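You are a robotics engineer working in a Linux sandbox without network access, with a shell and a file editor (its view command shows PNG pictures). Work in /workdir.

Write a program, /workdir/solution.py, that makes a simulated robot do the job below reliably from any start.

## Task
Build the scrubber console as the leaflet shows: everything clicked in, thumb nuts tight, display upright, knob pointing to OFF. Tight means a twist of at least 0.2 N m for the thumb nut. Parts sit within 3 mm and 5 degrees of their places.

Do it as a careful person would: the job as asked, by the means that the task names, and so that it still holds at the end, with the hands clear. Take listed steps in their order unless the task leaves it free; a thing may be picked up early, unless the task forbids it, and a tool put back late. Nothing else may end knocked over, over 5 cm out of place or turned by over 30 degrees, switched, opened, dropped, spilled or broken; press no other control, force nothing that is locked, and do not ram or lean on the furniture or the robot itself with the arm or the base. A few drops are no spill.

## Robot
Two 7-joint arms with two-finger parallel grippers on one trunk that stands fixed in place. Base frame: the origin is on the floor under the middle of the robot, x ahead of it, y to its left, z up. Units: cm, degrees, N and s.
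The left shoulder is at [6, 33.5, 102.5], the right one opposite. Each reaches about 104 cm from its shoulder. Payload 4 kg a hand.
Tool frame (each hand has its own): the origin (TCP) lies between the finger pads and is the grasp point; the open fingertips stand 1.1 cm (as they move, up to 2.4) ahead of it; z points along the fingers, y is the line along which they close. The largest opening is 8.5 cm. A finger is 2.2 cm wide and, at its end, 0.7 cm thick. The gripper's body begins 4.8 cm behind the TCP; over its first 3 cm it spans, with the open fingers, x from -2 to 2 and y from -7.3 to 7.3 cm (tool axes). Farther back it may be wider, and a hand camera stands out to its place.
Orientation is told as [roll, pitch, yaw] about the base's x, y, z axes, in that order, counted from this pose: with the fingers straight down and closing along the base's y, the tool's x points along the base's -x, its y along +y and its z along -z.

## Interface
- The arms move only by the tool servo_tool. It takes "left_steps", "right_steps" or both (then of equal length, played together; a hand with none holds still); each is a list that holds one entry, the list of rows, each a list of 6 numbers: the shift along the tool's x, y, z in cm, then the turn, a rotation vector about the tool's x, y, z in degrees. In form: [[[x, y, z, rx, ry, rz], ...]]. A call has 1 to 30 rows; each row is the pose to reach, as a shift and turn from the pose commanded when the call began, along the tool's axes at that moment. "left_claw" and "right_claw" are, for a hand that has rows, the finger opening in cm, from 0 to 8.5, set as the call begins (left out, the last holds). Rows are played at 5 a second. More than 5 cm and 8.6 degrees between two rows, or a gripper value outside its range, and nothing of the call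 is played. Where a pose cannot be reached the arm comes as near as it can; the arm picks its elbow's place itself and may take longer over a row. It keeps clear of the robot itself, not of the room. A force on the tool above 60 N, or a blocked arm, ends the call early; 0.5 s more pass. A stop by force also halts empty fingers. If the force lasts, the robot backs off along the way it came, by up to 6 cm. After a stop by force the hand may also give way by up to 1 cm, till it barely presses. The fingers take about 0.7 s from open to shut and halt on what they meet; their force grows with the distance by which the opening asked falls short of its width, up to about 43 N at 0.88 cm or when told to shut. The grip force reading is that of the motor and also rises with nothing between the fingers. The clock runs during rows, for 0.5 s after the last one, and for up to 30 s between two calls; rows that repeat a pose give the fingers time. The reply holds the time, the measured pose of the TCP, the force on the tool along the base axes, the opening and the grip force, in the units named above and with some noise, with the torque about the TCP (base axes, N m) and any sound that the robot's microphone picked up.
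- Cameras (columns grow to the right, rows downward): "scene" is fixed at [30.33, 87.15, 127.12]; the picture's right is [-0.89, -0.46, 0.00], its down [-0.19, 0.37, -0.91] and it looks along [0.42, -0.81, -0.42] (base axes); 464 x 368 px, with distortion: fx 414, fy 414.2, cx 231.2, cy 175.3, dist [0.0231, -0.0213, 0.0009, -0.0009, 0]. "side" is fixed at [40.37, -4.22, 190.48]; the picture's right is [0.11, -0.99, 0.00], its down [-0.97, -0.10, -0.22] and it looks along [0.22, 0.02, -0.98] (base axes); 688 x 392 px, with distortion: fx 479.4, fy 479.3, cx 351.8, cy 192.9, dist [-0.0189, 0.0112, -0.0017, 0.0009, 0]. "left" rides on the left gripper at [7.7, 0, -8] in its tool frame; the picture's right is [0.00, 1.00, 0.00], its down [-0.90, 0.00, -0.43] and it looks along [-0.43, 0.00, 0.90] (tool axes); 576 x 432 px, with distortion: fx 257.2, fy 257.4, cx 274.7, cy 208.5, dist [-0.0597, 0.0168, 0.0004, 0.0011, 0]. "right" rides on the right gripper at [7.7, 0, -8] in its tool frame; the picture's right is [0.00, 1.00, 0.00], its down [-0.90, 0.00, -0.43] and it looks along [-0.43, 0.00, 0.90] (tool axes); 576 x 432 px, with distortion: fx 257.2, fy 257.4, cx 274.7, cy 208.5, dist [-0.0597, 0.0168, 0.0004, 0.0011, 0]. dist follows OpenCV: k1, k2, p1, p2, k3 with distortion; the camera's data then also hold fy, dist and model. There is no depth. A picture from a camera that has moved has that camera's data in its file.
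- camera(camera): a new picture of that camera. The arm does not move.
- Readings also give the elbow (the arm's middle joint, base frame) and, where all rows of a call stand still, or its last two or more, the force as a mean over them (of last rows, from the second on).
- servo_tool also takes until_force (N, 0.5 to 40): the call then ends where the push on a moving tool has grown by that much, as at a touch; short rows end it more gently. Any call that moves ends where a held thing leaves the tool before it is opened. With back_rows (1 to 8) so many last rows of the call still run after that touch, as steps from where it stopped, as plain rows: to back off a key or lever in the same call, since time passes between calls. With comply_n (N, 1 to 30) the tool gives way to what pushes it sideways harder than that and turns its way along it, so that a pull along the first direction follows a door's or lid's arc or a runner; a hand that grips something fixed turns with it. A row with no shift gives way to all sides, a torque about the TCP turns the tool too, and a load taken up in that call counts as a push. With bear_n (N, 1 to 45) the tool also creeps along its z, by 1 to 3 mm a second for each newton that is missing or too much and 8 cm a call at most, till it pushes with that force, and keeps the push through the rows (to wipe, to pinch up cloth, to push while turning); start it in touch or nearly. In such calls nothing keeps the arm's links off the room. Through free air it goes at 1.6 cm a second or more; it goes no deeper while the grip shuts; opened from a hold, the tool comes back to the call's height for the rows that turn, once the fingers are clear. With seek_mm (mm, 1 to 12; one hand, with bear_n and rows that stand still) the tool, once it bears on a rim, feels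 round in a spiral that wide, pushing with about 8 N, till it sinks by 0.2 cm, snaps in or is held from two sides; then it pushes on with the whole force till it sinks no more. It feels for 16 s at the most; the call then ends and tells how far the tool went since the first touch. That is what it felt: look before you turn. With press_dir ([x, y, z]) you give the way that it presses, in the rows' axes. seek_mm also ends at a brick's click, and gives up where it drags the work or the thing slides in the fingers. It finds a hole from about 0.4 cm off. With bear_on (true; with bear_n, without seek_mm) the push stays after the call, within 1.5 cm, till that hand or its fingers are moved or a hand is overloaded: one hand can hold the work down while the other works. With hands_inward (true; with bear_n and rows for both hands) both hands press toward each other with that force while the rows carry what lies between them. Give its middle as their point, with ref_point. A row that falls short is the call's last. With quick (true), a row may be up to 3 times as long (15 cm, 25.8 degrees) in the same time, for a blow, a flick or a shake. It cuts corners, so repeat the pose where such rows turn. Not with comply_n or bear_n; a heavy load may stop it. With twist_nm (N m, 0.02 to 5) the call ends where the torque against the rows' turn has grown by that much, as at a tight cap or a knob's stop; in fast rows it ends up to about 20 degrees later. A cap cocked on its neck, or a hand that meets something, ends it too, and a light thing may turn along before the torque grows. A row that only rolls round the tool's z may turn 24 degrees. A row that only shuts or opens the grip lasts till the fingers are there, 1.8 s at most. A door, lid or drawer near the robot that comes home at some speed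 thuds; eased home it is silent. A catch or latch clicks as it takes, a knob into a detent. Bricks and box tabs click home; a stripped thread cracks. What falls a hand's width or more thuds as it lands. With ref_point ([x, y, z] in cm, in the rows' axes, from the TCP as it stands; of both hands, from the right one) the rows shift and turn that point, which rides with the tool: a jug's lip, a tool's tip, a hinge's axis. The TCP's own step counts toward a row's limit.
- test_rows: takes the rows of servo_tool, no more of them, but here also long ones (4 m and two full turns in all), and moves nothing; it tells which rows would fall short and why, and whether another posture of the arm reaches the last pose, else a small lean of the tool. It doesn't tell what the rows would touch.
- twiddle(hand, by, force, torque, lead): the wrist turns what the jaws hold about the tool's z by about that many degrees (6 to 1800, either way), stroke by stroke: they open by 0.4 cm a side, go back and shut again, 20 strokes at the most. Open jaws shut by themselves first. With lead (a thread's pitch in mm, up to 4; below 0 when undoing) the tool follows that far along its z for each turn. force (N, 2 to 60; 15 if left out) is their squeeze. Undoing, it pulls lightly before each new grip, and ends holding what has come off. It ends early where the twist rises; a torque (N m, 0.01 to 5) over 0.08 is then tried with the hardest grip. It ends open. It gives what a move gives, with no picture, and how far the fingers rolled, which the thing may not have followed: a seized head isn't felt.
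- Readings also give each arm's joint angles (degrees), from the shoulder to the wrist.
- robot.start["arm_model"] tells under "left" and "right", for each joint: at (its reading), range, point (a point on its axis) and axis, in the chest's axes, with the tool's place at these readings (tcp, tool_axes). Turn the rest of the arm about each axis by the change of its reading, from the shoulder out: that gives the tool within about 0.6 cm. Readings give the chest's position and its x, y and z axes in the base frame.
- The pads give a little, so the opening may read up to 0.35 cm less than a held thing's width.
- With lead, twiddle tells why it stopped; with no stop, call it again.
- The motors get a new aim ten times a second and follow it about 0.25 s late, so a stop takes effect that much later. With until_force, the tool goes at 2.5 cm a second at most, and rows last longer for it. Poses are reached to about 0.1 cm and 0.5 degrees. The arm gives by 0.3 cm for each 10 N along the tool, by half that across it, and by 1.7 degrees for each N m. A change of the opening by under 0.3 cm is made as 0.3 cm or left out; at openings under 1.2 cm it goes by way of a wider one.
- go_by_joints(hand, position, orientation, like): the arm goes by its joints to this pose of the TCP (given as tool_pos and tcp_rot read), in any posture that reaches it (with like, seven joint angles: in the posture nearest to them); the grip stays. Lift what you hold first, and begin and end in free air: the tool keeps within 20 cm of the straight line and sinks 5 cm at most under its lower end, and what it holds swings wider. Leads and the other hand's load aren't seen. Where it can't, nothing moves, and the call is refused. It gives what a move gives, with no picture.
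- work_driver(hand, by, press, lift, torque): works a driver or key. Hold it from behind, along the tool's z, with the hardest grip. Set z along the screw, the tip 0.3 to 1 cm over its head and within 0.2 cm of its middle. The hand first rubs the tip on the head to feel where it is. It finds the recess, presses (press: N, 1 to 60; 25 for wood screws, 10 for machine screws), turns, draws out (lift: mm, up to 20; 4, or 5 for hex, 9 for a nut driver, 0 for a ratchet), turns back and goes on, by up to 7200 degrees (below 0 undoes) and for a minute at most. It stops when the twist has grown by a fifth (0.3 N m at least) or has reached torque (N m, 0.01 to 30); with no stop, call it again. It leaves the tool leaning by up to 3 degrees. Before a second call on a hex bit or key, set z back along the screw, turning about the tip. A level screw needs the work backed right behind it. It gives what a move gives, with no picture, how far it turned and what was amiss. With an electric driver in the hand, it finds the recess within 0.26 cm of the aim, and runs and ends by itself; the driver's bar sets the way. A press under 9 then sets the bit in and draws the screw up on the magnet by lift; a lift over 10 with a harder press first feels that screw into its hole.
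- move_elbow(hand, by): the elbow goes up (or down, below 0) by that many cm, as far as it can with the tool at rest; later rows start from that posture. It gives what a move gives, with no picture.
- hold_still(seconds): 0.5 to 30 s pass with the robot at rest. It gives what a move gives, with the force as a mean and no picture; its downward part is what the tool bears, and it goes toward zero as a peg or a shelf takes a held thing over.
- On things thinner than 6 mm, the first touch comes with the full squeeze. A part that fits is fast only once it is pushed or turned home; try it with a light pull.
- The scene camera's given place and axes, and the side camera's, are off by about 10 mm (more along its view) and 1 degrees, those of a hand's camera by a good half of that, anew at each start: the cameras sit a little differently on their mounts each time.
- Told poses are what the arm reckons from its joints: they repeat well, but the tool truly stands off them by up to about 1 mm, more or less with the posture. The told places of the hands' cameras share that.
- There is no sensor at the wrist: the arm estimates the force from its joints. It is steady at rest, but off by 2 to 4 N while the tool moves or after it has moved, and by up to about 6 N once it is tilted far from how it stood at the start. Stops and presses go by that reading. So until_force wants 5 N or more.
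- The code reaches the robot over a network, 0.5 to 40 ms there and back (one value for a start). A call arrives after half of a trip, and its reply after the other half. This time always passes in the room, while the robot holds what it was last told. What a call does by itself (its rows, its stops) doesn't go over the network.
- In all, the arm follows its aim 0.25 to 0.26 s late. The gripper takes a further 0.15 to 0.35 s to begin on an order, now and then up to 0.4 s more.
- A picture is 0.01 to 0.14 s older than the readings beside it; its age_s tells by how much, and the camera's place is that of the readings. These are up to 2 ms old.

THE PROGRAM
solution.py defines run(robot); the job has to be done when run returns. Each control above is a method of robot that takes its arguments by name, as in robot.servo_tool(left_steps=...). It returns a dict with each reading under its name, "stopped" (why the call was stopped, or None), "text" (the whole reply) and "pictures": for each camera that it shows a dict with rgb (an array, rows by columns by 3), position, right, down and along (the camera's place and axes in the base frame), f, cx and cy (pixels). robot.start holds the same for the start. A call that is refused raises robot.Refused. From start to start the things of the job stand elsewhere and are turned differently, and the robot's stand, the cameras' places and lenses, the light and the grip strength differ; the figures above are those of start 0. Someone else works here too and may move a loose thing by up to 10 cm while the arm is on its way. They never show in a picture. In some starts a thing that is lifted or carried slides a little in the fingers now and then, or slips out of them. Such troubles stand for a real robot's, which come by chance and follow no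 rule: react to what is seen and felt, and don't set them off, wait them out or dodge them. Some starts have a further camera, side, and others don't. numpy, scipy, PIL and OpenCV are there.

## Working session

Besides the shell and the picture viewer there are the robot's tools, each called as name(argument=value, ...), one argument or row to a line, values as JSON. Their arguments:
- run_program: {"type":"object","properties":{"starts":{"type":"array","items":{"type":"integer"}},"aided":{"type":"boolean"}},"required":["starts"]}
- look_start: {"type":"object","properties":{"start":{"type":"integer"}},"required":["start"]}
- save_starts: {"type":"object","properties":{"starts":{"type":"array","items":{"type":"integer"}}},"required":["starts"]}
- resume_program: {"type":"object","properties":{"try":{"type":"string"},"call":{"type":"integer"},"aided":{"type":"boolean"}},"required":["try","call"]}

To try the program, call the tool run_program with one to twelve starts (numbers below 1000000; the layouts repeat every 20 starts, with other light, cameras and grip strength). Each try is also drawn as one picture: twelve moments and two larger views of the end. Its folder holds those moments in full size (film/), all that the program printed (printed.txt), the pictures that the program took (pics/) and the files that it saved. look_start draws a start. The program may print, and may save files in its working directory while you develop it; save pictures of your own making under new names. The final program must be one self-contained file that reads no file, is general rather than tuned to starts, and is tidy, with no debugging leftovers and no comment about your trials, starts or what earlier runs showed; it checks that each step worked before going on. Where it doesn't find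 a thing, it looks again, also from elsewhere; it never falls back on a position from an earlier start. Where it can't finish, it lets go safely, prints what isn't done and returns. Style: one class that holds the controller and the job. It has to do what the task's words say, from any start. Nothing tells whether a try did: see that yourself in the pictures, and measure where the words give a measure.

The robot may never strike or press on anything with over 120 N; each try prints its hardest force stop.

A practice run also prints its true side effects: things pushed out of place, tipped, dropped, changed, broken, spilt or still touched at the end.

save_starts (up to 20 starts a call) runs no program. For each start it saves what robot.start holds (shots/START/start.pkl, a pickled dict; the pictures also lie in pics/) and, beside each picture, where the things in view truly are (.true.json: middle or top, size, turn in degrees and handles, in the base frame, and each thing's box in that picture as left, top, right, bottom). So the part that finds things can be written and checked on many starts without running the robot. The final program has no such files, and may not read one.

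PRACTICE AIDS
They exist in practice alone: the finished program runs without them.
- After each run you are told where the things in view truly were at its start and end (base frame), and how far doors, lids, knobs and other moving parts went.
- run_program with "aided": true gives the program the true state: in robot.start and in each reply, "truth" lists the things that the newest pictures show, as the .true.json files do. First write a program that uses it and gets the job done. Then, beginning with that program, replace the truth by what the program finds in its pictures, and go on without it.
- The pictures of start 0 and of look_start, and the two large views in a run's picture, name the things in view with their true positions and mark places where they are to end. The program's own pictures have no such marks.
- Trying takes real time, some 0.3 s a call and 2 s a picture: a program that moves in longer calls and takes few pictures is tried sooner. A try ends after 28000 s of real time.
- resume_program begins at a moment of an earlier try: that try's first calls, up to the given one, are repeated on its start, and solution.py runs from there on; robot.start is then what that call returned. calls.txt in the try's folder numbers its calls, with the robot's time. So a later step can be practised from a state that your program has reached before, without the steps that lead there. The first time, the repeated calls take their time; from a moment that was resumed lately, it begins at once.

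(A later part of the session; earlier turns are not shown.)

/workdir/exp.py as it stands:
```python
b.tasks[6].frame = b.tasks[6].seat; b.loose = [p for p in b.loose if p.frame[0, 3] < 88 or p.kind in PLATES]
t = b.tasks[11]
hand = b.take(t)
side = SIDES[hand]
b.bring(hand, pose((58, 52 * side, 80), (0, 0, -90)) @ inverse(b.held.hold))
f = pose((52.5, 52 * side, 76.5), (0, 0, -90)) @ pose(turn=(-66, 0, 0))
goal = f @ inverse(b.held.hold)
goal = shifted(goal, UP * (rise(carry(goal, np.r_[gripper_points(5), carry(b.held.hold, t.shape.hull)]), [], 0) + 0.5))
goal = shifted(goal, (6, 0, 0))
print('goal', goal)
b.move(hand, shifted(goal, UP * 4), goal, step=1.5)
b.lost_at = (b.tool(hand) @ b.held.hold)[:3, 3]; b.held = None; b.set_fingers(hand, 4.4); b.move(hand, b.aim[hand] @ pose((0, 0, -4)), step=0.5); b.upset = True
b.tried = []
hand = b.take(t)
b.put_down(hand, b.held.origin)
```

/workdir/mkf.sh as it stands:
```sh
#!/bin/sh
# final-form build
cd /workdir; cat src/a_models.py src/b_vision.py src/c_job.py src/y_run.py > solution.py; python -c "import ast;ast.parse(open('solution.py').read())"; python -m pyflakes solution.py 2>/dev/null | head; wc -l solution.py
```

```bash
cd /workdir && sed -n 440,868p src/c_job.py; cat src/y_run.py
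```

```text
        shape, turned = SOLIDS[part.kind], part.frame[:3, :3]
        sides = [pose(turn=(0, 0, spin))[:3, 0] for spin in range(0, 360, 15 if shape.blocks[0].outline.r else 90)]
        axes, found = sorted(sides + [UP, -UP], key=lambda axis: abs(turned[2] @ axis)), []
        for spare, skew, axis in product((1.4, 0.7), (0, -20, 20, -40, 40), axes):
            x, y, z = turned @ axis
            heading = wrap(np.degrees(np.arctan2(x, -y)) + skew)
            opening = np.ptp(shape.corners @ turned.T @ attitude(heading, 0)[:3, 1]) + spare
            if (abs(z) < 0.35 and abs(heading) < 110 and opening < OPEN
                    and all(abs(heading - p.heading) > 10 for p in found if p.spare == spare)):
                found.append(Record(heading=heading, width=np.ptp(shape.corners @ axis), opening=opening, spare=spare,
                                    middle=carry(part.frame, (0, 0, shape.size[2] / 2 if axis[2] else shape.waist)),
                                    square=not skew and not axis[2], cost=10 * abs(z) + abs(skew) / 15 + 3 * (1.4 - spare)))
        return found

    def plan_rescue(self, part):
        """The ways to take up a small fallen part: cost, hand, pose, pinch, and the tilt at which to set it down.

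        Where there is room, that tilt turns the part by up to a quarter towards upright.
        """
        depth, options = np.ptp(carry(part.frame, SOLIDS[part.kind].corners)[:, 2]), []
        for hand, pinch in product(SIDES, self.pinches(part)):
            forward, _, down = part.frame[:3, 2] @ attitude(pinch.heading, 0)[:3, :3]
            lean, tip = np.degrees(np.arctan2(forward, -down)), fingertip(pinch.width)
            points, things = gripper_points(pinch.opening), self.obstacles(hand, but=part)
            mouth = list(product((-1.1, 0, 1.1), np.linspace(-0.5, 0.5, 15) * pinch.opening, [tip]))
            for tilt, offset in product(TILTS, (-0.7, 0, 0.7)):
                tool = shifted(attitude(pinch.heading, tilt), pinch.middle) @ pose((offset, 0, 0.7 - tip))
                if self.slack(hand, tool) < 0:
                    continue
                tool = shifted(tool, UP * max(0, rise(carry(tool, np.r_[points, mouth]), things, 0.15) + 0.3))
                x, _, z = carry(inverse(tool), pinch.middle)
                bite = min(tip - z, 1.1 - abs(x))
                if bite > -0.25 * depth:
                    turn = np.clip(lean, -90, 90) if abs(lean) < 170 else 90 * np.sign(15 - tilt)
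                    rights = pinch.square and TILTS[0] - 5 <= tilt + turn <= TILTS[-1] + 5
                    cost = self.cost(hand, tool, points, things) + pinch.cost + 10 * max(0, 0.4 - bite) ** 2
                    cost += 5 * (not rights) + abs(offset) + ((tilt - 15) / 45) ** 2 + 0.5 * (hand != self.busy)
                    options.append((cost, hand, tool, pinch, tilt + turn * rights))
        return options

    def plan_drag(self, part):
        """The hand and its pose on a fallen part's top, and the way to draw it: into the open, or to tip it up."""
        corners, things = carry(part.frame, SOLIDS[part.kind].corners), self.obstacles(self.busy, but=part)
        top = pose(corners[corners[:, 2] > corners[:, 2].max() - 0.1].mean(0), (0, 0, -90))
        ways = [2.2 * (self.housing[self.busy] @ pose(turn=(0, 0, spin)))[:3, 0] for spin in range(0, 360, 45)]
        way = min(ways, key=lambda way: crowding(np.vstack(np.linspace(corners + 0.3 * way, corners + way, 8)), things)
                  + crowding(corners + way, things))
        if toppled(part):
            way = -2.5 * part.frame[:3, 2] * (1, 1, 0)
        points, options = gripper_points(0), []
        for hand, heading, tilt in product(SIDES, range(-90, 91, 30), (10, 25, 40)):
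            tool = top @ grip_pose(grip(0, 0, 0), heading, tilt)
            if gaps(carry(tool, points), things).min() > 0.05:
                cost = sum(self.cost(hand, shifted(tool, share * way - 0.5 * UP), points, things) for share in (0, 1))
                options.append((cost + tilt / 40 + 0.5 * (hand != self.busy), hand, tool, way))
        return self.cheapest(options)

    def plan_set_down(self, hand, tilt):
        """A pose on another, free piece of the bench for the held part, with the tool at this tilt.

        A part that still lies on its side is laid across the arm, the way it is best picked up to be righted.
        """
        shape, things, here = SOLIDS[self.held.part.kind], self.obstacles(hand), self.aim[hand][:3, 3]
        places = [np.array([x, y * SIDES[hand], BENCH_Z]) for x, y in product(range(56, 69, 3), range(0, 58, 3))]
        places = [(0.04 * apart(place, here) - gaps(place[None], things, 9).min(), place) for place in places
                  if apart(place, self.shoulder[hand]) < 61 and apart(place, here) > 5]
        points, options = gripper_points(self.held.opening), []
        for (penalty, place), heading in product(sorted(places, key=lambda option: option[0])[:8], range(-90, 91, 10)):
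            tool = attitude(heading, tilt)
            tool = shifted(tool, place - middle_of(shape, tool @ self.held.hold))
            tool = shifted(tool, UP * rise(carry(tool, np.r_[points, carry(self.held.hold, shape.hull)]), [], 0))
            frame, outward = tool @ self.held.hold, (place - self.shoulder[hand])[:2]
            askew = self.askew(shape, frame) if lean_of(frame) < 30 else 1.5 * frame[:2, 2] @ outward
            options.append((penalty + self.cost(hand, tool, points, things) + (askew / 40) ** 2, frame))
        return self.cheapest(options)[0]

    # ------------------------------------------------------------ taking a part

    def seize(self, hand, part, goal, width, opening):
        """Lowers the fingers round a part of this width, grips it and notes how it sits in them."""
        shape = SOLIDS[part.kind]
        top = carry(part.frame, shape.corners[np.linalg.norm(shape.corners[:, :2], axis=1) < 6])[:, 2].max()
        up = part.frame[:3, 2] if lean_of(part.frame) < 30 else UP
        above = shifted(goal, up * (rise(carry(goal, gripper_points(width)), [], 0, top) + 1.0))
        self.move(hand, above, opening=opening, rest=3)
        if not self.move(hand, goal, step=0.4, until_force=8):
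            if self.tool(hand)[2, 3] > goal[2, 3] + 0.4:
                raise Setback('the fingers met something')
            self.move(hand, shifted(goal, UP * (self.tool(hand)[2, 3] - goal[2, 3] + 0.2)))
        self.set_fingers(hand, 0)
        if not width - 0.35 < self.width(hand) < opening - 0.45:
            self.set_fingers(hand, opening)
            raise Setback('the fingers did not get hold of it')
        self.forget(part)
        self.lost_at = None
        self.held = Record(part=part, width=width, opening=opening, hold=inverse(self.tool(hand)) @ part.frame, origin=part.frame)

    def release(self, hand):
        opening, self.held = self.held.opening, None
        self.set_fingers(hand, opening)
        self.move(hand, shifted(self.aim[hand], UP * 4), step=1)

    def put_down(self, hand, frame):
        """Sets the held part down on the bench in this pose."""
        part, goal = self.held.part, frame @ inverse(self.held.hold)
        self.bring(hand, shifted(goal, UP * 1.0))
        self.move(hand, shifted(goal, -UP), step=0.2, until_force=7, rest=0)
        self.ease_off(hand, goal)
        self.release(hand)
        part.frame = frame
        self.doubt(part)
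        self.loose.append(part)

    def drag(self, part):
        """Draws a fallen part along by its top with the shut fingertips."""
        hand, goal, way = self.plan_drag(part)
        self.tried.append(goal)
        self.travel(hand, self.within_reach(hand, shifted(goal, UP * 5.5)), opening=0)
        touched = not self.move(hand, shifted(goal, -UP * 2.5), step=0.3, until_force=6, rest=0)
        if touched and self.tool(hand)[2, 3] < goal[2, 3] + 0.8:
            self.move(hand, shifted(self.aim[hand], way), step=0.25, bear_n=7)
            self.aim[hand] = self.tool(hand)
        self.move(hand, shifted(self.aim[hand], UP * 5), step=1)
        part.frame = shifted(part.frame, way / 2)
        self.doubt(part)

    def rescue(self, part):
        """Moves a small fallen part to a free piece of the bench, and turns it towards upright if it can.

        A part that lies too cramped for the fingers, or has foiled them twice, is first dragged.
        """
        options = [] if self.foiled >= 2 or toppled(part) else self.plan_rescue(part)
        if all(option[0] >= OUT_OF_REACH for option in options):
            self.foiled = 0
            return self.drag(part)
        hand, goal, pinch, tilt = self.cheapest(options)
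        self.tried.append(goal)
        self.foiled += 1
        self.travel(hand, self.within_reach(hand, shifted(goal, UP * 5.5)), opening=pinch.opening)
        self.seize(hand, part, goal, pinch.width, pinch.opening)
        self.foiled = 0
        self.put_down(hand, self.plan_set_down(hand, tilt))

    def measure_part(self, hand, task, before):
        """A standing part as the hand sees it from close by, or None if it is not there."""
        view = self.look(hand)
        seen = [part for part in self.notice(hand, view) if part.kind == task.kind and part.state == 'standing']
        self.forget(before)
        part = next((part for part in seen if apart(part.frame[:, 3], before.frame[:, 3]) < 1.0), None)
        if part:
            self.square_up(part)
            spread = (0.3, 0.3, 0.01, 0.01, 0.01, 8 if task.shape.symmetry else 0.01)
            part.frame = refine(view, task.shape, part.frame, spread, edge_reaches(task.shape))[0]
        return part

    def take(self, task):
        """Finds a part of the task's kind, sets it on its foot if it has fallen, and grips it."""
        missed = []
        for _ in range(10):
            part = self.locate(task.kind)
            elusive = any(apart(place, part.frame[:, 3]) < 0.8 for place in missed)
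            if (part.state == 'fallen' or elusive) and task.kind not in PLATES:
                self.rescue(part)
                continue
            if part.state == 'standing':
                self.square_up(part)
            hand, grasp = self.plan_grasp(task, part)
            expected = part.frame
            self.travel(hand, self.within_reach(hand, shifted(expected @ grasp, UP * 5.5)), opening=OPEN)
            if part.state == 'standing':
                part = self.measure_part(hand, task, part)
            if part is None:
                missed.append(expected[:, 3])
            elif abs(yaw_of(inverse(expected) @ part.frame)) < 15 and self.slack(hand, part.frame @ grasp) > -0.5:
                if part.state == 'standing' or task.origin is None:
                    task.origin = part.frame
                self.tried.append(part.frame @ grasp)
                self.seize(hand, part, part.frame @ grasp, task.grip.width, task.grip.width + SPARE)
                self.held.origin = task.origin
                self.sight_part(hand, task, self.look(hand), False)
                return hand
        raise Setback('it is not where it was seen')

    def let_go(self):
        """After a setback, frees the hand: what it still holds goes back to where it was taken from."""
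        hand, self.upset = self.busy, True
        for part in self.loose:
            if part.state == 'fallen' or apart(part.frame[:, 3], self.aim[hand][:, 3]) < 3:
                self.doubt(part)
        if self.held:
            try:
                self.put_down(hand, self.held.origin)
            except Setback as trouble:
                print(f'Not put back: {trouble}.')
        if self.held:
            self.release(hand)
        elif self.aim[hand][2, 3] < TRAVEL_Z:
            self.move(hand, self.at_height(hand, self.aim[hand], TRAVEL_Z), step=1.5)

    # ------------------------------------------------------------ fitting a part

    def sight_part(self, hand, task, view, carried):
        """Mends the held part's pose in the fingers from a view; a part that was carried may have slid down."""
        tool, turn = self.tool(hand), 1 if task.shape.symmetry else 0.01
        before = tool @ self.held.hold
        reaches = edge_reaches(task.shape)
        frame, share = refine(view, task.shape, before, (0.2, 0.2, 0.03, 0.5, 0.5, turn), reaches)
        if carried:
            slid, better = refine(view, task.shape, shifted(before, -0.3 * UP), (0.02, 0.02, 0.3, 0.3, 0.3, turn), reaches)
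            if 0.2 < (before - slid)[2, 3] < 0.55 and better >= share - 0.02:
                frame = slid
        self.held.hold = inverse(tool) @ frame
        hide(view, task.shape, frame)

    def sight_seat(self, hand, task, view):
        """The pose of a task's seat as a view shows it."""
        for t in self.tasks:
            if t.frame is not None and t.carrier == task.carrier:
                hide(view, t.shape, self.housing[hand] @ t.frame)
        expected = self.carrier_frame(hand, task.carrier)
        frame, share = refine(view, SOLIDS[task.carrier], expected, (0.1, 0.1, 0.03, 0.03, 0.03, 0.3))
        return (frame if share > 0.4 else expected) @ task.seat

    def gates(self, hand, task, goal):
        """The tool's poses beside the console from which a small part comes square on to a goal.

        They are in front, and at the ends only once the fascia covers the deep gaps there.
        """
        if task.kind in PLATES or self.off_console((self.aim[hand] @ self.held.hold)[:3, 3]) < 0:
            return []
        x, y, _ = carry(inverse(self.housing[hand]), (goal @ self.held.hold)[:3, 3])
        shifts = [(0, -14 - y, 0)] + [(end - x, 0, 0) for end in (-19, 19) if task.carrier == 'fascia']
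        gates = [shifted(goal, self.housing[hand][:3, :3] @ shift) for shift in shifts]
        return [gate for gate in gates if 0 < self.slack(hand, gate) < MOST_SLACK]

    def line_up(self, hand, task):
        """Brings the held part just over its seat. Returns the seat and the tool's pose for it."""
        way = self.plan_fitting(hand, task, self.held.hold)[1]
        goal = self.carrier_frame(hand, task.carrier) @ task.seat @ way @ inverse(self.held.hold)
        self.bring(hand, shifted(goal, UP * (task.entry + CLEARANCE)), self.gates(hand, task, goal))
        for carried in (True, False):
            view = self.look(hand)
            self.sight_part(hand, task, view, carried)
            seat = self.sight_seat(hand, task, view)
            goal = seat @ way @ inverse(self.held.hold)
            self.move(hand, shifted(goal, UP * (task.entry + 0.4)), step=0.5, rest=2)
        return seat, goal

    def press(self, hand, goal, most):
        """Lowers the tool to the goal and presses on, step by step, till a click is heard; tells whether it was.

        The stretched arm bends under the load, so it is driven a little inwards and turned against that.
        Well short of the goal it presses only lightly.
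        """
        back = (self.shoulder[hand] - goal[:3, 3]) * (1, 1, 0)
        back /= np.linalg.norm(back)
        self.clicked = False
        self.move(hand, shifted(goal, -0.4 * UP), step=0.15, until_force=6, rest=0)
        for _ in range(12):
            limit = most if self.tool(hand)[2, 3] - goal[2, 3] < 0.8 else min(most, 12)
            more = min(7, limit + 1 - self.reading[hand + '_ft_force'][2])
            if self.clicked or more < 2:
                break
            turn = turn_of(goal @ inverse(self.tool(hand))) + 0.09 * more * np.cross(back, UP)
            aim = pose(turn=turn) @ self.aim[hand]
            aim[:3, 3] = self.aim[hand][:3, 3] + 0.08 * more * (0.24 * back - UP)
            if not self.move(hand, aim, step=0.2):
                break
        self.ease_off(hand, goal)
        return self.clicked

    def ease_off(self, hand, goal):
        """Takes the load off without moving the tool."""
        self.move(hand, shifted(goal, UP * (self.tool(hand)[2, 3] - goal[2, 3])), step=0.6)

    def place(self, task):
        """Takes a part, puts it into its seat and lets go of it. A nut that passes its thread is upside down."""
        hand = self.take(task)
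        first_hold = self.held.hold
        for _ in range(2):
            seat, goal = self.line_up(hand, task)
            clicked = self.press(hand, goal, 8 if task.rests else 32)
            height, unslid = ((self.tool(hand) @ hold - seat)[2, 3] for hold in (self.held.hold, first_hold))
            if task.kind == 'nut' and unslid < 0.25:
                part = self.held.part
                self.put_down(hand, self.held.origin)
                part.frame = part.frame @ pose(UP * task.shape.size[2], (180, 0, 0))
                self.rescue(part)
                raise Setback('it is upside down')
            if clicked or (task.rests and height < task.rests):
                task.frame = inverse(self.housing[hand]) @ self.carrier_frame(hand, task.carrier) @ task.seat
                return self.release(hand)
        raise Setback('it does not go into its seat')

    def unseat(self, task, trouble):
        """Gives up the belief that a part is in its seat."""
        self.lost_at, task.frame = (self.housing[self.busy] @ task.frame)[:3, 3], None
        raise Setback(trouble)

    def check_seat(self, hand, task):
        """Makes sure that a part which only lies in its place does lie there."""
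        seat = self.housing[hand] @ task.frame
        frame, share = refine(self.inspect(hand), task.shape, seat, (0.3, 0.3, 0.15, 2, 2, 2), (5, 3, 2, 1.5))
        error = inverse(seat) @ frame
        if share < 0.5 or np.linalg.norm(error[:3, 3]) > 0.5 or np.linalg.norm(turn_of(error)) > 2.5:
            self.unseat(task, 'it does not lie in its place')

    def press_home(self, hand, task):
        """Presses on the middle of a part with the shut fingertips."""
        goal = self.housing[hand] @ task.frame @ grip_pose(grip(0, task.shape.size[2], 0), -20 * SIDES[hand], 24)
        self.travel(hand, shifted(goal, UP * 1.5), opening=0)
        clicked = self.press(hand, goal, 32)
        self.move(hand, shifted(goal, UP * 3), step=0.6)
        if not clicked:
            self.unseat(task, 'it does not click in')

    def tighten(self, task):
        """Screws a nut down its stud stroke by stroke, till the fingers slip on it and it resists a new twist at once."""
        hand = max(SIDES, key=lambda side: SIDES[side] * (self.housing[side] @ task.frame)[1, 3])
        seat, wide = self.housing[hand] @ task.frame, task.grip.width + SPARE
        turned = firm = 0

        def grasp(heading):
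            return shifted(seat @ grip_pose(task.grip, heading, 20), UP * NUT_PITCH * max(0, NUT_TURNS - turned / 360))

        def heading():
            return yaw_of(inverse(seat) @ self.aim[hand]) - 90

        def sweep(end):
            return [grasp(h) for h in np.linspace(heading(), end, int(abs(end - heading()) / 8) + 2)]

        def stroke(**options):
            self.play(hand, [self.aim[hand]] * 2 + sweep(first), wide)
            self.set_fingers(hand, 0)
            if abs(self.width(hand) - task.grip.width) > 0.4:
                self.set_fingers(hand, wide)
                self.unseat(task, 'it is not on its stud')
            self.play(hand, sweep(last), **options)
            return first - heading()
        headings = [h for h in range(-90, 91, 5) if self.slack(hand, grasp(h)) > 0.3]
        first, last, middle = max(headings), min(headings), np.mean(headings)
        self.travel(hand, self.within_reach(hand, shifted(grasp(middle), UP * 3)), opening=wide)
        seat = self.sight_seat(hand, task, self.look(hand))
        self.move(hand, grasp(middle), step=0.4)
        while turned < (NUT_TURNS + 0.7) * 360:
            turned += stroke()
        for _ in range(8):
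            firm = firm + 1 if stroke(twist_nm=NUT_TWIST) < 40 else 0
            if firm == 2:
                break
        self.set_fingers(hand, wide)
        self.move(hand, shifted(grasp(heading()), UP * 3), step=1)
        if firm < 2:
            raise Setback('it does not come tight')

    def set_pointer(self, hand, task):
        """Looks where the knob points and, if need be, turns it to OFF."""
        seat = self.housing[hand] @ task.frame
        for _ in range(4):
            view = self.look_at(hand, seat[:3, 3], seat[:3, 3] + (-2, 0, 15))
            frame = follow_pointer(view, seat)
            if frame is None:
                self.unseat(task, 'it is not on its shaft')
            if abs(yaw_of(inverse(seat) @ frame)) < 3:
                return
            grasp = grip_pose(task.grip, -20 * SIDES[hand], 24)
            self.travel(hand, shifted(frame @ grasp, UP * 3), opening=task.grip.width + SPARE)
            self.move(hand, frame @ grasp, step=0.4, until_force=8)
            self.set_fingers(hand, 0)
            self.move(hand, seat @ grasp, turn=2, rest=2)
            self.set_fingers(hand, task.grip.width + SPARE)
        raise Setback('it does not point to OFF')

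    def secure(self, task):
        """Does what is left to do for a part once it is in its place."""
        if task.kind in PLATES:
            self.check_seat(self.busy, task)
        elif task.kind == 'nut':
            self.tighten(task)
        elif task.kind == 'knob':
            self.set_pointer(self.busy, task)
        elif task.kind == 'display' and not self.clicked:
            self.press_home(self.busy, task)

    def fit(self, task):
        """Fits one part, with fresh tries after a setback."""
        self.tried, self.foiled = [], 0
        for attempt in range(6):
            try:
                if (task.kind == 'fascia' or attempt) and (self.lost_at is None or task.kind not in PLATES):
                    self.follow_housing(self.busy)
                if task.frame is None:
                    self.place(task)
                self.secure(task)
                task.done = True
                return
            except (Setback, self.robot.Refused) as trouble:
                print(f'The {task.kind}: {trouble}.')
                self.let_go()

    def prepare(self):
        self.turn_hands_out()
        for hand in SIDES:
            self.find_bearings(hand)
            for place in SURVEY:
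                self.notice(hand, self.look_from(hand, *place))

    def assemble(self):
        self.prepare()
        for task in self.tasks:
            self.fit(task)
            if not task.done:
                break

    def withdraw(self):
        if self.held:
            self.release(self.busy)
        if self.busy:
            self.park(self.busy)

    def build(self):
        """Does the job, in the leaflet's order and as far as it can, and takes the hands clear."""
        for stage in (self.assemble, self.withdraw):
            try:
                stage()
            except (Setback, self.robot.Refused) as trouble:
                print(f'Stopped: {trouble}.')
        missing = [task.kind for task in self.tasks if not task.done]
        print(f'Not done: {", ".join(missing)}.' if missing else 'The console is built.')


def run(robot):
    ConsoleBuilder(robot).build()
```

```bash
cd /workdir && ./mkf.sh && cp solution.py cand_045.py && grep -n -i -E "truth|cfg|open\(|pickle|debug|start [0-9]|run [0-9]|TODO|trial" solution.py | head
```

```text
1586 solution.py
```

run_program(
  starts=[60,61,62,63,64,65,66,67,68,69,70,71],
  aided=false,
)

```text
start 60: the program ran to its end; ended at 1181 s after 569 calls; force stops 0; side effects: none; picture: runs/045_start60/film.png
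truly, at the start (base frame, cm): relay board middle [84.4, -31.6, 75.2], turned -108.0 degrees; console fascia middle [77.4, 34.1, 75.0], turned -108.0 degrees; plug-in relay middle [58.2, 11.8, 75.3], turned -110.0 degrees; plug-in relay middle [62.4, 19.4, 75.3], turned -74.0 degrees; cartridge fuse middle [61.6, 34.6, 75.2], turned -82.0 degrees; cartridge fuse middle [56.6, 32.0, 75.2], turned -100.0 degrees; cartridge fuse middle [56.9, 23.7, 75.2], turned -105.0 degrees; thumb nut middle [67.5, -18.5, 74.7], turned -119.0 degrees; thumb nut middle [54.8, -24.8, 74.7], turned -101.0 degrees; push button middle [60.7, -29.9, 75.2], turned -128.0 degrees; push button middle [61.4, -23.1, 75.2], turned -99.0 degrees; push button middle [71.8, -38.3, 75.2], turned -51.0 degrees; signal lens middle [62.5, -16.1, 75.3], turned -98.0 degrees; signal lens middle [53.9, -7.2, 75.3], turned -64.0 degrees; stop button middle [70.8, -29.5, 76.0], turned -82.0 degrees; hour display middle [57.0, 1.8, 75.0], turned -76.0 degrees
truly, at the end (base frame, cm): relay board middle [75.9, -0.1, 77.1], turned -90.0 degrees; console fascia middle [76.0, -0.1, 81.0], turned -90.0 degrees; plug-in relay middle [78.1, 5.3, 77.7], turned -90.0 degrees; plug-in relay middle [73.9, 5.3, 77.7], turned -90.0 degrees; cartridge fuse middle [79.0, -5.1, 77.6], turned -90.0 degrees; cartridge fuse middle [75.9, -5.1, 77.6], turned -91.0 degrees; cartridge fuse middle [72.8, -5.1, 77.6], turned -90.0 degrees; thumb nut middle [76.7, -11.4, 81.3], turned 157.0 degrees; thumb nut middle [76.8, 11.2, 81.3], turned -114.0 degrees; push button middle [71.5, 9.1, 80.6], turned -87.0 degrees; push button middle [71.5, 4.5, 80.6], turned -79.0 degrees; push button middle [71.5, -4.7, 80.6], turned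 -31.0 degrees; signal lens middle [81.4, 7.9, 80.7], turned -78.0 degrees; signal lens middle [81.4, -8.1, 80.7], turned -75.0 degrees; stop button middle [75.2, -0.1, 81.8], turned -51.0 degrees; hour display middle [81.0, -0.1, 80.6], turned -90.0 degrees
The display: it has slipped out of the fingers.
The console is built.

start 61: the program ran to its end; ended at 1126 s after 535 calls; force stops 0; side effects: none; picture: runs/045_start61/film.png
truly, at the start (base frame, cm): relay board middle [84.8, -27.2, 75.2], turned -82.0 degrees; console fascia middle [78.6, 34.2, 75.0], turned -112.0 degrees; plug-in relay middle [60.0, 12.4, 75.3], turned -81.0 degrees; plug-in relay middle [59.7, 18.3, 75.3], turned -96.0 degrees; cartridge fuse middle [56.7, 27.0, 75.2], turned -74.0 degrees; cartridge fuse middle [61.2, 41.9, 75.2], turned -92.0 degrees; cartridge fuse middle [55.6, 22.6, 75.2], turned -83.0 degrees; thumb nut middle [74.0, -28.7, 74.7], turned -85.0 degrees; thumb nut middle [73.7, -21.1, 74.7], turned -102.0 degrees; push button middle [54.4, -28.2, 75.2], turned -121.0 degrees; push button middle [64.1, -25.6, 75.2], turned -107.0 degrees; push button middle [57.9, -38.0, 75.2], turned -65.0 degrees; signal lens middle [54.9, -13.8, 75.3], turned -65.0 degrees; signal lens middle [62.3, -18.6, 75.3], turned -99.0 degrees; stop button middle [66.2, -37.1, 76.0], turned -94.0 degrees; hour display middle [56.7, 3.2, 75.0], turned -112.0 degrees
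truly, at the end (base frame, cm): relay board middle [75.9, -0.1, 77.1], turned -90.0 degrees; console fascia middle [75.9, 0.0, 81.0], turned -90.0 degrees; plug-in relay middle [73.9, 5.3, 77.7], turned -90.0 degrees; plug-in relay middle [78.1, 5.3, 77.7], turned -90.0 degrees; cartridge fuse middle [79.0, -5.1, 77.6], turned -90.0 degrees; cartridge fuse middle [75.9, -5.1, 77.6], turned -90.0 degrees; cartridge fuse middle [72.8, -5.1, 77.6], turned -90.0 degrees; thumb nut middle [76.8, 11.2, 81.3], turned -90.0 degrees; thumb nut middle [76.7, -11.4, 81.3], turned -145.0 degrees; push button middle [71.4, 9.2, 80.6], turned -72.0 degrees; push button middle [71.4, 4.6, 80.6], turned -88.0 degrees; push button middle [71.4, -4.6, 80.6], turned -35.0 degrees; signal lens middle [81.3, 8.0, 80.7], turned -45.0 degrees; signal lens middle [81.3, -8.0, 80.7], turned -90.0 degrees; stop button middle [75.1, 0.0, 81.8], turned -64.0 degrees; hour display middle [80.9, 0.0, 80.6], turned -90.0 degrees
The fascia: it has slipped out of the fingers.
The nut: it has slipped out of the fingers.
The console is built.

start 62: the program ran to its end; ended at 1079 s after 511 calls; force stops 0; side effects: none; picture: runs/045_start62/film.png
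truly, at the start (base frame, cm): relay board middle [88.0, -31.3, 75.2], turned -65.0 degrees; console fascia middle [72.9, 35.6, 75.0], turned -91.0 degrees; plug-in relay middle [59.2, 14.0, 75.3], turned -102.0 degrees; plug-in relay middle [54.0, 8.3, 75.3], turned -91.0 degrees; cartridge fuse middle [54.7, 25.7, 75.2], turned -95.0 degrees; cartridge fuse middle [55.3, 30.3, 75.2], turned -64.0 degrees; cartridge fuse middle [55.4, 20.6, 75.2], turned -61.0 degrees; thumb nut middle [75.2, -24.6, 74.7], turned -92.0 degrees; thumb nut middle [65.2, -28.2, 74.7], turned -61.0 degrees; push button middle [54.7, -23.8, 75.2], turned -124.0 degrees; push button middle [63.0, -22.9, 75.2], turned -58.0 degrees; push button middle [60.9, -37.0, 75.2], turned -66.0 degrees; signal lens middle [55.9, -14.8, 75.3], turned -111.0 degrees; signal lens middle [63.4, -10.9, 75.3], turned -98.0 degrees; stop button middle [74.6, -39.6, 76.0], turned -70.0 degrees; hour display middle [60.3, 1.6, 75.0], turned -68.0 degrees
truly, at the end (base frame, cm): relay board middle [76.0, 0.0, 77.1], turned -90.0 degrees; console fascia middle [76.0, 0.0, 81.0], turned -90.0 degrees; plug-in relay middle [73.9, 5.4, 77.7], turned -91.0 degrees; plug-in relay middle [78.1, 5.4, 77.7], turned -90.0 degrees; cartridge fuse middle [79.2, -5.0, 77.6], turned -90.0 degrees; cartridge fuse middle [76.1, -5.0, 77.6], turned -90.0 degrees; cartridge fuse middle [73.0, -5.0, 77.6], turned -90.0 degrees; thumb nut middle [76.8, -11.3, 81.3], turned -114.0 degrees; thumb nut middle [76.8, 11.3, 81.3], turned -74.0 degrees; push button middle [71.5, 9.2, 80.6], turned -94.0 degrees; push button middle [71.5, 4.6, 80.6], turned -38.0 degrees; push button middle [71.5, -4.6, 80.6], turned -46.0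 degrees; signal lens middle [81.4, 8.0, 80.7], turned -92.0 degrees; signal lens middle [81.4, -8.0, 80.7], turned -98.0 degrees; stop button middle [75.2, 0.0, 81.8], turned -39.0 degrees; hour display middle [81.0, 0.0, 80.6], turned -90.0 degrees
The console is built.

start 63: the program ran to its end; ended at 1044 s after 497 calls; force stops 0; side effects: none; picture: runs/045_start63/film.png
truly, at the start (base frame, cm): relay board middle [82.8, -29.7, 75.2], turned -79.0 degrees; console fascia middle [80.9, 33.8, 75.0], turned -103.0 degrees; plug-in relay middle [60.2, 11.2, 75.3], turned -96.0 degrees; plug-in relay middle [62.0, 18.6, 75.3], turned -96.0 degrees; cartridge fuse middle [63.1, 30.7, 75.2], turned -100.0 degrees; cartridge fuse middle [65.5, 44.5, 75.2], turned -122.0 degrees; cartridge fuse middle [55.6, 26.9, 75.2], turned -55.0 degrees; thumb nut middle [65.7, -22.2, 74.7], turned -56.0 degrees; thumb nut middle [67.0, -30.0, 74.7], turned -68.0 degrees; push button middle [54.2, -21.8, 75.2], turned -68.0 degrees; push button middle [53.4, -14.6, 75.2], turned -84.0 degrees; push button middle [60.6, -35.6, 75.2], turned -121.0 degrees; signal lens middle [60.0, -17.0, 75.3], turned -64.0 degrees; signal lens middle [52.7, -2.9, 75.3], turned -87.0 degrees; stop button middle [70.4, -42.4, 76.0], turned -109.0 degrees; hour display middle [60.2, -0.4, 75.0], turned -92.0 degrees
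truly, at the end (base frame, cm): relay board middle [75.9, -0.1, 77.1], turned -90.0 degrees; console fascia middle [76.0, 0.0, 81.0], turned -90.0 degrees; plug-in relay middle [73.8, 5.3, 77.7], turned -90.0 degrees; plug-in relay middle [78.0, 5.3, 77.7], turned -90.0 degrees; cartridge fuse middle [79.0, -5.1, 77.6], turned -90.0 degrees; cartridge fuse middle [75.9, -5.1, 77.6], turned -90.0 degrees; cartridge fuse middle [72.8, -5.1, 77.6], turned -90.0 degrees; thumb nut middle [76.8, -11.4, 81.3], turned -83.0 degrees; thumb nut middle [76.8, 11.2, 81.3], turned -75.0 degrees; push button middle [71.5, 9.2, 80.6], turned -39.0 degrees; push button middle [71.5, 4.6, 80.6], turned -73.0 degrees; push button middle [71.5, -4.6, 80.6], turned -101.0 degrees; signal lens middle [81.4, 8.0, 80.7], turned -44.0 degrees; signal lens middle [81.4, -8.0, 80.7], turned -98.0 degrees; stop button middle [75.2, 0.0, 81.8], turned -70.0 degrees; hour display middle [81.0, 0.0, 80.6], turned -90.0 degrees
The console is built.

start 64: the program ran to its end; ended at 1069 s after 507 calls; force stops 0; side effects: none; picture: runs/045_start64/film.png
truly, at the start (base frame, cm): relay board middle [84.0, -29.9, 75.2], turned -75.0 degrees; console fascia middle [75.3, 36.1, 75.0], turned -92.0 degrees; plug-in relay middle [59.0, 12.3, 75.3], turned -106.0 degrees; plug-in relay middle [57.9, 18.2, 75.3], turned -105.0 degrees; cartridge fuse middle [56.0, 27.4, 75.2], turned -103.0 degrees; cartridge fuse middle [55.4, 31.5, 75.2], turned -49.0 degrees; cartridge fuse middle [60.2, 30.8, 75.2], turned -93.0 degrees; thumb nut middle [66.0, -19.1, 74.7], turned -58.0 degrees; thumb nut middle [67.7, -27.8, 74.7], turned -82.0 degrees; push button middle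 [60.9, -30.8, 75.2], turned -96.0 degrees; push button middle [63.1, -25.0, 75.2], turned -92.0 degrees; push button middle [71.2, -33.6, 75.2], turned -100.0 degrees; signal lens middle [55.0, -15.5, 75.3], turned -117.0 degrees; signal lens middle [56.5, -4.4, 75.3], turned -89.0 degrees; stop button middle [68.5, -41.6, 76.0], turned -78.0 degrees; hour display middle [57.3, 3.4, 75.0], turned -58.0 degrees
truly, at the end (base frame, cm): relay board middle [75.9, 0.0, 77.1], turned -90.0 degrees; console fascia middle [76.0, 0.1, 81.0], turned -90.0 degrees; plug-in relay middle [78.1, 5.4, 77.7], turned -90.0 degrees; plug-in relay middle [73.9, 5.4, 77.7], turned -90.0 degrees; cartridge fuse middle [72.8, -5.0, 77.6], turned -90.0 degrees; thumb nut middle [76.7, -11.3, 81.3], turned -64.0 degrees; thumb nut middle [76.8, 11.3, 81.3], turned -109.0 degrees; push button middle [71.5, 9.3, 80.6], turned -56.0 degrees; push button middle [71.5, 4.7, 80.6], turned -72.0 degrees; push button middle [71.5, -4.5, 80.6], turned -80.0 degrees; signal lens middle [81.4, 8.1, 80.7], turned -87.0 degrees; signal lens middle [81.4, -7.9, 80.7], turned -100.0 degrees; stop button middle [75.2, 0.1, 81.8], turned -38.0 degrees; hour display middle [81.0, 0.1, 80.6], turned -90.0 degrees; water knob middle [71.5, -9.1, 81.7], turned -90.0 degrees
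The console is built.

start 65: the program ran to its end; ended at 1197 s after 562 calls; force stops 0; side effects: none; picture: runs/045_start65/film.png
truly, at the start (base frame, cm): relay board middle [82.1, -33.7, 75.2], turned -110.0 degrees; console fascia middle [76.9, 32.4, 75.0], turned -104.0 degrees; plug-in relay middle [60.7, 12.9, 75.3], turned -79.0 degrees; plug-in relay middle [55.6, 18.1, 75.3], turned -100.0 degrees; cartridge fuse middle [61.9, 34.6, 75.2], turned -100.0 degrees; cartridge fuse middle [62.9, 30.4, 75.2], turned -91.0 degrees; cartridge fuse middle [61.5, 24.7, 75.2], turned -122.0 degrees; thumb nut middle [69.3, -19.2, 74.7], turned -110.0 degrees; thumb nut middle [71.4, -25.2, 74.7], turned -80.0 degrees; push button middle [55.0, -25.7, 75.2], turned -86.0 degrees; push button middle [61.3, -26.2, 75.2], turned -58.0 degrees; push button middle [54.5, -33.8, 75.2], turned -123.0 degrees; signal lens middle [56.6, -16.2, 75.3], turned -85.0 degrees; signal lens middle [59.6, -7.7, 75.3], turned -114.0 degrees; stop button middle [69.2, -38.5, 76.0], turned -58.0 degrees; hour display middle [57.5, 1.2, 75.0], turned -95.0 degrees
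truly, at the end (base frame, cm): relay board middle [75.9, 0.0, 77.1], turned -90.0 degrees; console fascia middle [75.9, -0.1, 81.0], turned -90.0 degrees; plug-in relay middle [73.8, 5.4, 77.7], turned -90.0 degrees; plug-in relay middle [78.0, 5.4, 77.7], turned -90.0 degrees; cartridge fuse middle [79.0, -5.0, 77.6], turned -90.0 degrees; cartridge fuse middle [75.9, -5.0, 77.6], turned -90.0 degrees; cartridge fuse middle [72.8, -5.0, 77.6], turned -90.0 degrees; thumb nut middle [76.7, -11.4, 81.3], turned -132.0 degrees; thumb nut middle [76.8, 11.2, 81.3], turned -116.0 degrees; push button middle [71.4, 9.1, 80.6], turned -57.0 degrees; push button middle [71.4, 4.5, 80.6], turned -39.0 degrees; push button middle [71.4, -4.7, 80.6], turned -103.0 degrees; signal lens middle [81.3, 7.9, 80.7], turned -65.0 degrees; signal lens middle [81.3, -8.1, 80.7], turned -125.0 degrees; stop button middle [75.1, -0.1, 81.8], turned -27.0 degrees; hour display middle [80.9, -0.1, 80.6], turned -90.0 degrees
The relay: it has slipped out of the fingers.
The console is built.

start 66: the program ran to its end; ended at 1307 s after 628 calls; force stops 0; side effects: none; picture: runs/045_start66/film.png
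truly, at the start (base frame, cm): relay board middle [82.1, -29.3, 75.2], turned -125.0 degrees; console fascia middle [73.1, 33.8, 75.0], turned -87.0 degrees; plug-in relay middle [57.8, 9.8, 75.3], turned -88.0 degrees; plug-in relay middle [56.1, 20.6, 75.3], turned -105.0 degrees; cartridge fuse middle [59.1, 32.4, 75.2], turned -69.0 degrees; cartridge fuse middle [58.4, 39.3, 75.2], turned -90.0 degrees; cartridge fuse middle [63.4, 16.0, 75.2], turned -82.0 degrees; thumb nut middle [65.7, -21.5, 74.7], turned -81.0 degrees; thumb nut middle [64.9, -31.0, 74.7], turned -96.0 degrees; push button middle [57.1, -30.8, 75.2], turned -76.0 degrees; push button middle [58.7, -25.1, 75.2], turned -87.0 degrees; push button middle [55.4, -37.5, 75.2], turned -88.0 degrees; signal lens middle [61.6, -17.0, 75.3], turned -91.0 degrees; signal lens middle [55.1, -4.1, 75.3], turned -94.0 degrees; stop button middle [66.3, -38.1, 76.0], turned -88.0 degrees; hour display middle [60.6, -1.9, 75.0], turned -82.0 degrees
truly, at the end (base frame, cm): relay board middle [76.0, -0.1, 77.1], turned -90.0 degrees; console fascia middle [75.9, 0.0, 81.0], turned -90.0 degrees; plug-in relay middle [78.1, 5.3, 77.7], turned -90.0 degrees; plug-in relay middle [73.9, 5.3, 77.7], turned -90.0 degrees; cartridge fuse middle [79.1, -5.1, 77.6], turned -90.0 degrees; cartridge fuse middle [76.0, -5.1, 77.6], turned -90.0 degrees; cartridge fuse middle [72.9, -5.1, 77.6], turned -90.0 degrees; thumb nut middle [76.7, -11.4, 81.3], turned -102.0 degrees; thumb nut middle [76.8, 11.2, 81.3], turned -93.0 degrees; push button middle [71.4, 9.2, 80.6], turned -36.0 degrees; push button middle [71.4, 4.6, 80.6], turned -67.0 degrees; push button middle [71.4, -4.6, 80.6], turned -68.0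 degrees; signal lens middle [81.3, 8.0, 80.7], turned -71.0 degrees; signal lens middle [81.3, -8.0, 80.7], turned -104.0 degrees; stop button middle [75.1, 0.0, 81.8], turned -58.0 degrees; hour display middle [80.9, 0.0, 80.6], turned -90.0 degrees
The red fuse: it has slipped out of the fingers.
The red fuse: the fingers did not get hold of it.
The red fuse: it has slipped out of the fingers.
The fascia: it has slipped out of the fingers.
The console is built.

start 67: the program ran to its end; ended at 1273 s after 601 calls; force stops 0; side effects: none; picture: runs/045_start67/film.png
truly, at the start (base frame, cm): relay board middle [82.9, -29.4, 75.2], turned -102.0 degrees; console fascia middle [74.9, 33.1, 75.0], turned -86.0 degrees; plug-in relay middle [60.2, 10.3, 75.3], turned -97.0 degrees; plug-in relay middle [61.9, 20.7, 75.3], turned -95.0 degrees; cartridge fuse middle [62.1, 29.9, 75.2], turned -96.0 degrees; cartridge fuse middle [53.5, 35.6, 75.2], turned -81.0 degrees; cartridge fuse middle [55.3, 18.1, 75.2], turned -90.0 degrees; thumb nut middle [72.9, -27.5, 74.7], turned -87.0 degrees; thumb nut middle [67.4, -18.9, 74.7], turned -100.0 degrees; push button middle [66.2, -30.4, 75.2], turned -89.0 degrees; push button middle [60.8, -27.7, 75.2], turned -115.0 degrees; push button middle [63.6, -36.7, 75.2], turned -54.0 degrees; signal lens middle [55.6, -8.3, 75.3], turned -88.0 degrees; signal lens middle [61.8, -1.1, 75.3], turned -108.0 degrees; stop button middle [70.8, -40.1, 76.0], turned -118.0 degrees; hour display middle [56.4, 1.6, 75.0], turned -94.0 degrees
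truly, at the end (base frame, cm): relay board middle [76.0, 0.0, 77.1], turned -90.0 degrees; console fascia middle [76.0, 0.0, 81.0], turned -90.0 degrees; plug-in relay middle [73.9, 5.4, 77.7], turned -90.0 degrees; plug-in relay middle [78.1, 5.4, 77.7], turned -90.0 degrees; cartridge fuse middle [79.1, -5.0, 77.6], turned -90.0 degrees; cartridge fuse middle [76.0, -5.0, 77.6], turned -90.0 degrees; thumb nut middle [76.8, -11.3, 81.3], turned -111.0 degrees; thumb nut middle [76.8, 11.3, 81.3], turned -112.0 degrees; push button middle [71.5, 9.2, 80.6], turned -29.0 degrees; push button middle [71.5, 4.6, 80.6], turned -95.0 degrees; push button middle [71.5, -4.6, 80.6], turned -35.0 degrees; signal lens middle [81.4, 8.1, 80.7], turned -68.0 degrees; signal lens middle [81.4, -7.9, 80.7], turned -118.0 degrees; stop button middle [75.2, 0.0, 81.8], turned -78.0 degrees; hour display middle [81.0, 0.1, 80.6], turned -90.0 degrees; water knob middle [71.5, -9.2, 81.7], turned -90.0 degrees
The yellow fuse: it has slipped out of the fingers.
The yellow fuse: it is out of reach.
The red fuse: it has slipped out of the fingers.
The green button: it has slipped out of the fingers.
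The console is built.

start 68: the program ran to its end; ended at 1059 s after 501 calls; force stops 0; side effects: none; picture: runs/045_start68/film.png
truly, at the start (base frame, cm): relay board middle [81.3, -31.8, 75.2], turned -104.0 degrees; console fascia middle [79.1, 34.5, 75.0], turned -71.0 degrees; plug-in relay middle [59.9, 13.4, 75.3], turned -85.0 degrees; plug-in relay middle [54.6, 14.7, 75.3], turned -86.0 degrees; cartridge fuse middle [59.9, 32.6, 75.2], turned -56.0 degrees; cartridge fuse middle [64.1, 29.2, 75.2], turned -106.0 degrees; cartridge fuse middle [64.2, 22.8, 75.2], turned -56.0 degrees; thumb nut middle [65.8, -19.9, 74.7], turned -98.0 degrees; thumb nut middle [65.5, -30.9, 74.7], turned -69.0 degrees; push button middle [54.8, -19.0, 75.2], turned -118.0 degrees; push button middle [60.3, -29.3, 75.2], turned -65.0 degrees; push button middle [58.6, -36.5, 75.2], turned -75.0 degrees; signal lens middle [70.2, -20.8, 75.3], turned -75.0 degrees; signal lens middle [57.0, -8.9, 75.3], turned -85.0 degrees; stop button middle [68.4, -39.8, 76.0], turned -63.0 degrees; hour display middle [59.8, 2.8, 75.0], turned -104.0 degrees
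truly, at the end (base frame, cm): relay board middle [75.9, -0.1, 77.1], turned -90.0 degrees; console fascia middle [75.9, -0.1, 81.0], turned -90.0 degrees; plug-in relay middle [73.8, 5.3, 77.7], turned -90.0 degrees; plug-in relay middle [78.0, 5.3, 77.7], turned -90.0 degrees; cartridge fuse middle [75.9, -5.1, 77.6], turned -90.0 degrees; cartridge fuse middle [72.8, -5.1, 77.6], turned -90.0 degrees; thumb nut middle [76.7, -11.4, 81.3], turned -113.0 degrees; thumb nut middle [76.8, 11.2, 81.3], turned -70.0 degrees; push button middle [71.4, 9.1, 80.6], turned -88.0 degrees; push button middle [71.4, 4.5, 80.6], turned -36.0 degrees; push button middle [71.4, -4.7, 80.6], turned -54.0 degrees; signal lens middle [81.3, 7.9, 80.7], turned -54.0 degrees; signal lens middle [81.3, -8.1, 80.7], turned -95.0 degrees; stop button middle [75.1, -0.1, 81.8], turned -23.0 degrees; hour display middle [80.9, -0.1, 80.6], turned -90.0 degrees; water knob middle [71.4, -9.3, 81.7], turned -90.0 degrees
The console is built.

start 69: the program ran to its end; ended at 1106 s after 524 calls; force stops 0; side effects: none; picture: runs/045_start69/film.png
truly, at the start (base frame, cm): relay board middle [80.1, -31.9, 75.2], turned -114.0 degrees; console fascia middle [74.5, 31.2, 75.0], turned -83.0 degrees; plug-in relay middle [55.5, 10.9, 75.3], turned -49.0 degrees; plug-in relay middle [60.6, 20.9, 75.3], turned -91.0 degrees; cartridge fuse middle [53.2, 24.3, 75.2], turned -62.0 degrees; cartridge fuse middle [54.7, 36.6, 75.2], turned -74.0 degrees; cartridge fuse middle [58.4, 27.4, 75.2], turned -99.0 degrees; thumb nut middle [65.0, -26.0, 74.7], turned -104.0 degrees; thumb nut middle [67.3, -33.1, 74.7], turned -100.0 degrees; push button middle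 [55.0, -24.9, 75.2], turned -83.0 degrees; push button middle [53.6, -19.6, 75.2], turned -98.0 degrees; push button middle [60.4, -35.5, 75.2], turned -84.0 degrees; signal lens middle [69.2, -18.6, 75.3], turned -97.0 degrees; signal lens middle [61.7, -17.6, 75.3], turned -83.0 degrees; stop button middle [66.5, -42.4, 76.0], turned -103.0 degrees; hour display middle [60.1, -1.1, 75.0], turned -56.0 degrees
truly, at the end (base frame, cm): relay board middle [75.9, -0.1, 77.1], turned -90.0 degrees; console fascia middle [76.0, 0.0, 81.0], turned -90.0 degrees; plug-in relay middle [73.8, 5.3, 77.7], turned -90.0 degrees; cartridge fuse middle [79.0, -5.1, 77.6], turned -90.0 degrees; cartridge fuse middle [75.9, -5.1, 77.6], turned -90.0 degrees; cartridge fuse middle [72.8, -5.1, 77.6], turned -90.0 degrees; thumb nut middle [76.7, -11.4, 81.3], turned -127.0 degrees; thumb nut middle [76.8, 11.2, 81.3], turned -99.0 degrees; push button middle [71.4, 9.2, 80.6], turned -53.0 degrees; push button middle [71.4, 4.6, 80.6], turned -89.0 degrees; push button middle [71.5, -4.6, 80.6], turned -63.0 degrees; signal lens middle [81.3, 8.0, 80.7], turned -76.0 degrees; signal lens middle [81.4, -8.0, 80.7], turned -82.0 degrees; stop button middle [75.2, 0.0, 81.8], turned -63.0 degrees; hour display middle [81.0, 0.0, 80.6], turned -90.0 degrees; water knob middle [71.5, -9.2, 81.7], turned -90.0 degrees
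The green fuse: the fingers did not get hold of it.
The console is built.

start 70: the program ran to its end; ended at 1171 s after 544 calls; force stops 0; side effects: none; picture: runs/045_start70/film.png
truly, at the start (base frame, cm): relay board middle [82.2, -34.4, 75.2], turned -73.0 degrees; console fascia middle [74.6, 34.8, 75.0], turned -81.0 degrees; plug-in relay middle [54.6, 8.2, 75.3], turned -86.0 degrees; plug-in relay middle [62.0, 10.8, 75.3], turned -113.0 degrees; cartridge fuse middle [54.6, 32.0, 75.2], turned -87.0 degrees; cartridge fuse middle [54.9, 39.1, 75.2], turned -123.0 degrees; cartridge fuse middle [58.0, 23.8, 75.2], turned -76.0 degrees; thumb nut middle [77.5, -20.2, 74.7], turned -67.0 degrees; thumb nut middle [65.8, -23.6, 74.7], turned -99.0 degrees; push button middle [55.3, -29.4, 75.2], turned -94.0 degrees; push button middle [59.9, -23.9, 75.2], turned -82.0 degrees; push button middle [58.3, -36.5, 75.2], turned -98.0 degrees; signal lens middle [58.9, -18.6, 75.3], turned -120.0 degrees; signal lens middle [59.1, -11.9, 75.3], turned -84.0 degrees; stop button middle [68.4, -36.8, 76.0], turned -97.0 degrees; hour display middle [60.1, -0.4, 75.0], turned -89.0 degrees
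truly, at the end (base frame, cm): relay board middle [75.9, 0.0, 77.1], turned -90.0 degrees; console fascia middle [75.9, 0.0, 81.0], turned -90.0 degrees; plug-in relay middle [78.0, 5.4, 77.7], turned -90.0 degrees; plug-in relay middle [73.8, 5.4, 77.7], turned -90.0 degrees; cartridge fuse middle [79.0, -5.0, 77.6], turned -90.0 degrees; cartridge fuse middle [75.9, -5.0, 77.6], turned -90.0 degrees; cartridge fuse middle [72.8, -5.0, 77.6], turned -90.0 degrees; thumb nut middle [76.8, 11.3, 81.3], turned -78.0 degrees; thumb nut middle [76.8, -11.3, 81.3], turned -27.0 degrees; push button middle [71.4, 9.2, 80.6], turned -54.0 degrees; push button middle [71.4, 4.6, 80.6], turned -62.0 degrees; push button middle [71.4, -4.6, 80.6], turned -79.0 degrees; signal lens middle [81.3, 8.0, 80.7], turned -100.0 degrees; signal lens middle [81.3, -8.0, 80.7], turned -84.0 degrees; stop button middle [75.1, 0.0, 81.8], turned -67.0 degrees; hour display middle [80.9, 0.0, 80.6], turned -90.0 degrees
The nut: it has slipped out of the fingers.
The console is built.

start 71: the program ran to its end; ended at 1045 s after 490 calls; force stops 0; side effects: none; picture: runs/045_start71/film.png
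truly, at the start (base frame, cm): relay board middle [85.8, -29.0, 75.2], turned -81.0 degrees; console fascia middle [80.2, 35.8, 75.0], turned -111.0 degrees; plug-in relay middle [61.2, 8.8, 75.3], turned -106.0 degrees; plug-in relay middle [56.0, 14.1, 75.3], turned -71.0 degrees; cartridge fuse middle [56.3, 26.2, 75.2], turned -70.0 degrees; cartridge fuse middle [64.0, 33.9, 75.2], turned -80.0 degrees; cartridge fuse middle [64.4, 20.9, 75.2], turned -89.0 degrees; thumb nut middle [74.4, -22.3, 74.7], turned -67.0 degrees; thumb nut middle [69.8, -29.3, 74.7], turned -115.0 degrees; push button middle [53.7, -25.8, 75.2], turned -89.0 degrees; push button middle [54.9, -17.3, 75.2], turned -52.0 degrees; push button middle [73.9, -41.5, 75.2], turned -55.0 degrees; signal lens middle [67.2, -22.3, 75.3], turned -74.0 degrees; signal lens middle [61.1, -17.4, 75.3], turned -60.0 degrees; stop button middle [74.7, -34.9, 76.0], turned -99.0 degrees; hour display middle [55.9, -3.2, 75.0], turned -93.0 degrees
truly, at the end (base frame, cm): relay board middle [75.9, 0.0, 77.1], turned -90.0 degrees; console fascia middle [76.0, 0.0, 81.0], turned -90.0 degrees; plug-in relay middle [73.8, 5.4, 77.7], turned -90.0 degrees; plug-in relay middle [78.0, 5.4, 77.7], turned -90.0 degrees; cartridge fuse middle [79.0, -5.0, 77.6], turned -90.0 degrees; cartridge fuse middle [75.9, -5.0, 77.6], turned -90.0 degrees; cartridge fuse middle [72.8, -5.0, 77.6], turned -90.0 degrees; thumb nut middle [76.8, -11.4, 81.3], turned -90.0 degrees; thumb nut middle [76.8, 11.2, 81.3], turned -117.0 degrees; push button middle [71.5, 9.2, 80.6], turned -60.0 degrees; push button middle [71.5, 4.6, 80.6], turned -42.0 degrees; push button middle [71.5, -4.6, 80.6], turned -25.0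 degrees; signal lens middle [81.4, 8.0, 80.7], turned -54.0 degrees; signal lens middle [81.4, -8.0, 80.7], turned -60.0 degrees; stop button middle [75.2, 0.0, 81.8], turned -69.0 degrees; hour display middle [81.0, 0.0, 80.6], turned -90.0 degrees
The console is built.
```

```bash
cd /workdir && ls runs/045_start60 runs/045_start60/film && ls runs/045_start60/pics | tail -8 && cat runs/045_start60/printed.txt && cp solution.py final_045.py
```

```text
runs/045_start60:
calls.txt
film
film.png
pics
printed.txt
solution.py

runs/045_start60/film:
00_0s.png
01_41s.png
02_83s.png
03_137s.png
04_197s.png
05_278s.png
06_387s.png
07_540s.png
08_709s.png
09_879s.png
10_1031s.png
11_1181s.png
611_right.json
611_right.png
615_right.json
615_right.png
617_right.json
617_right.png
619_right.json
619_right.png
The display: it has slipped out of the fingers.
The console is built.
```

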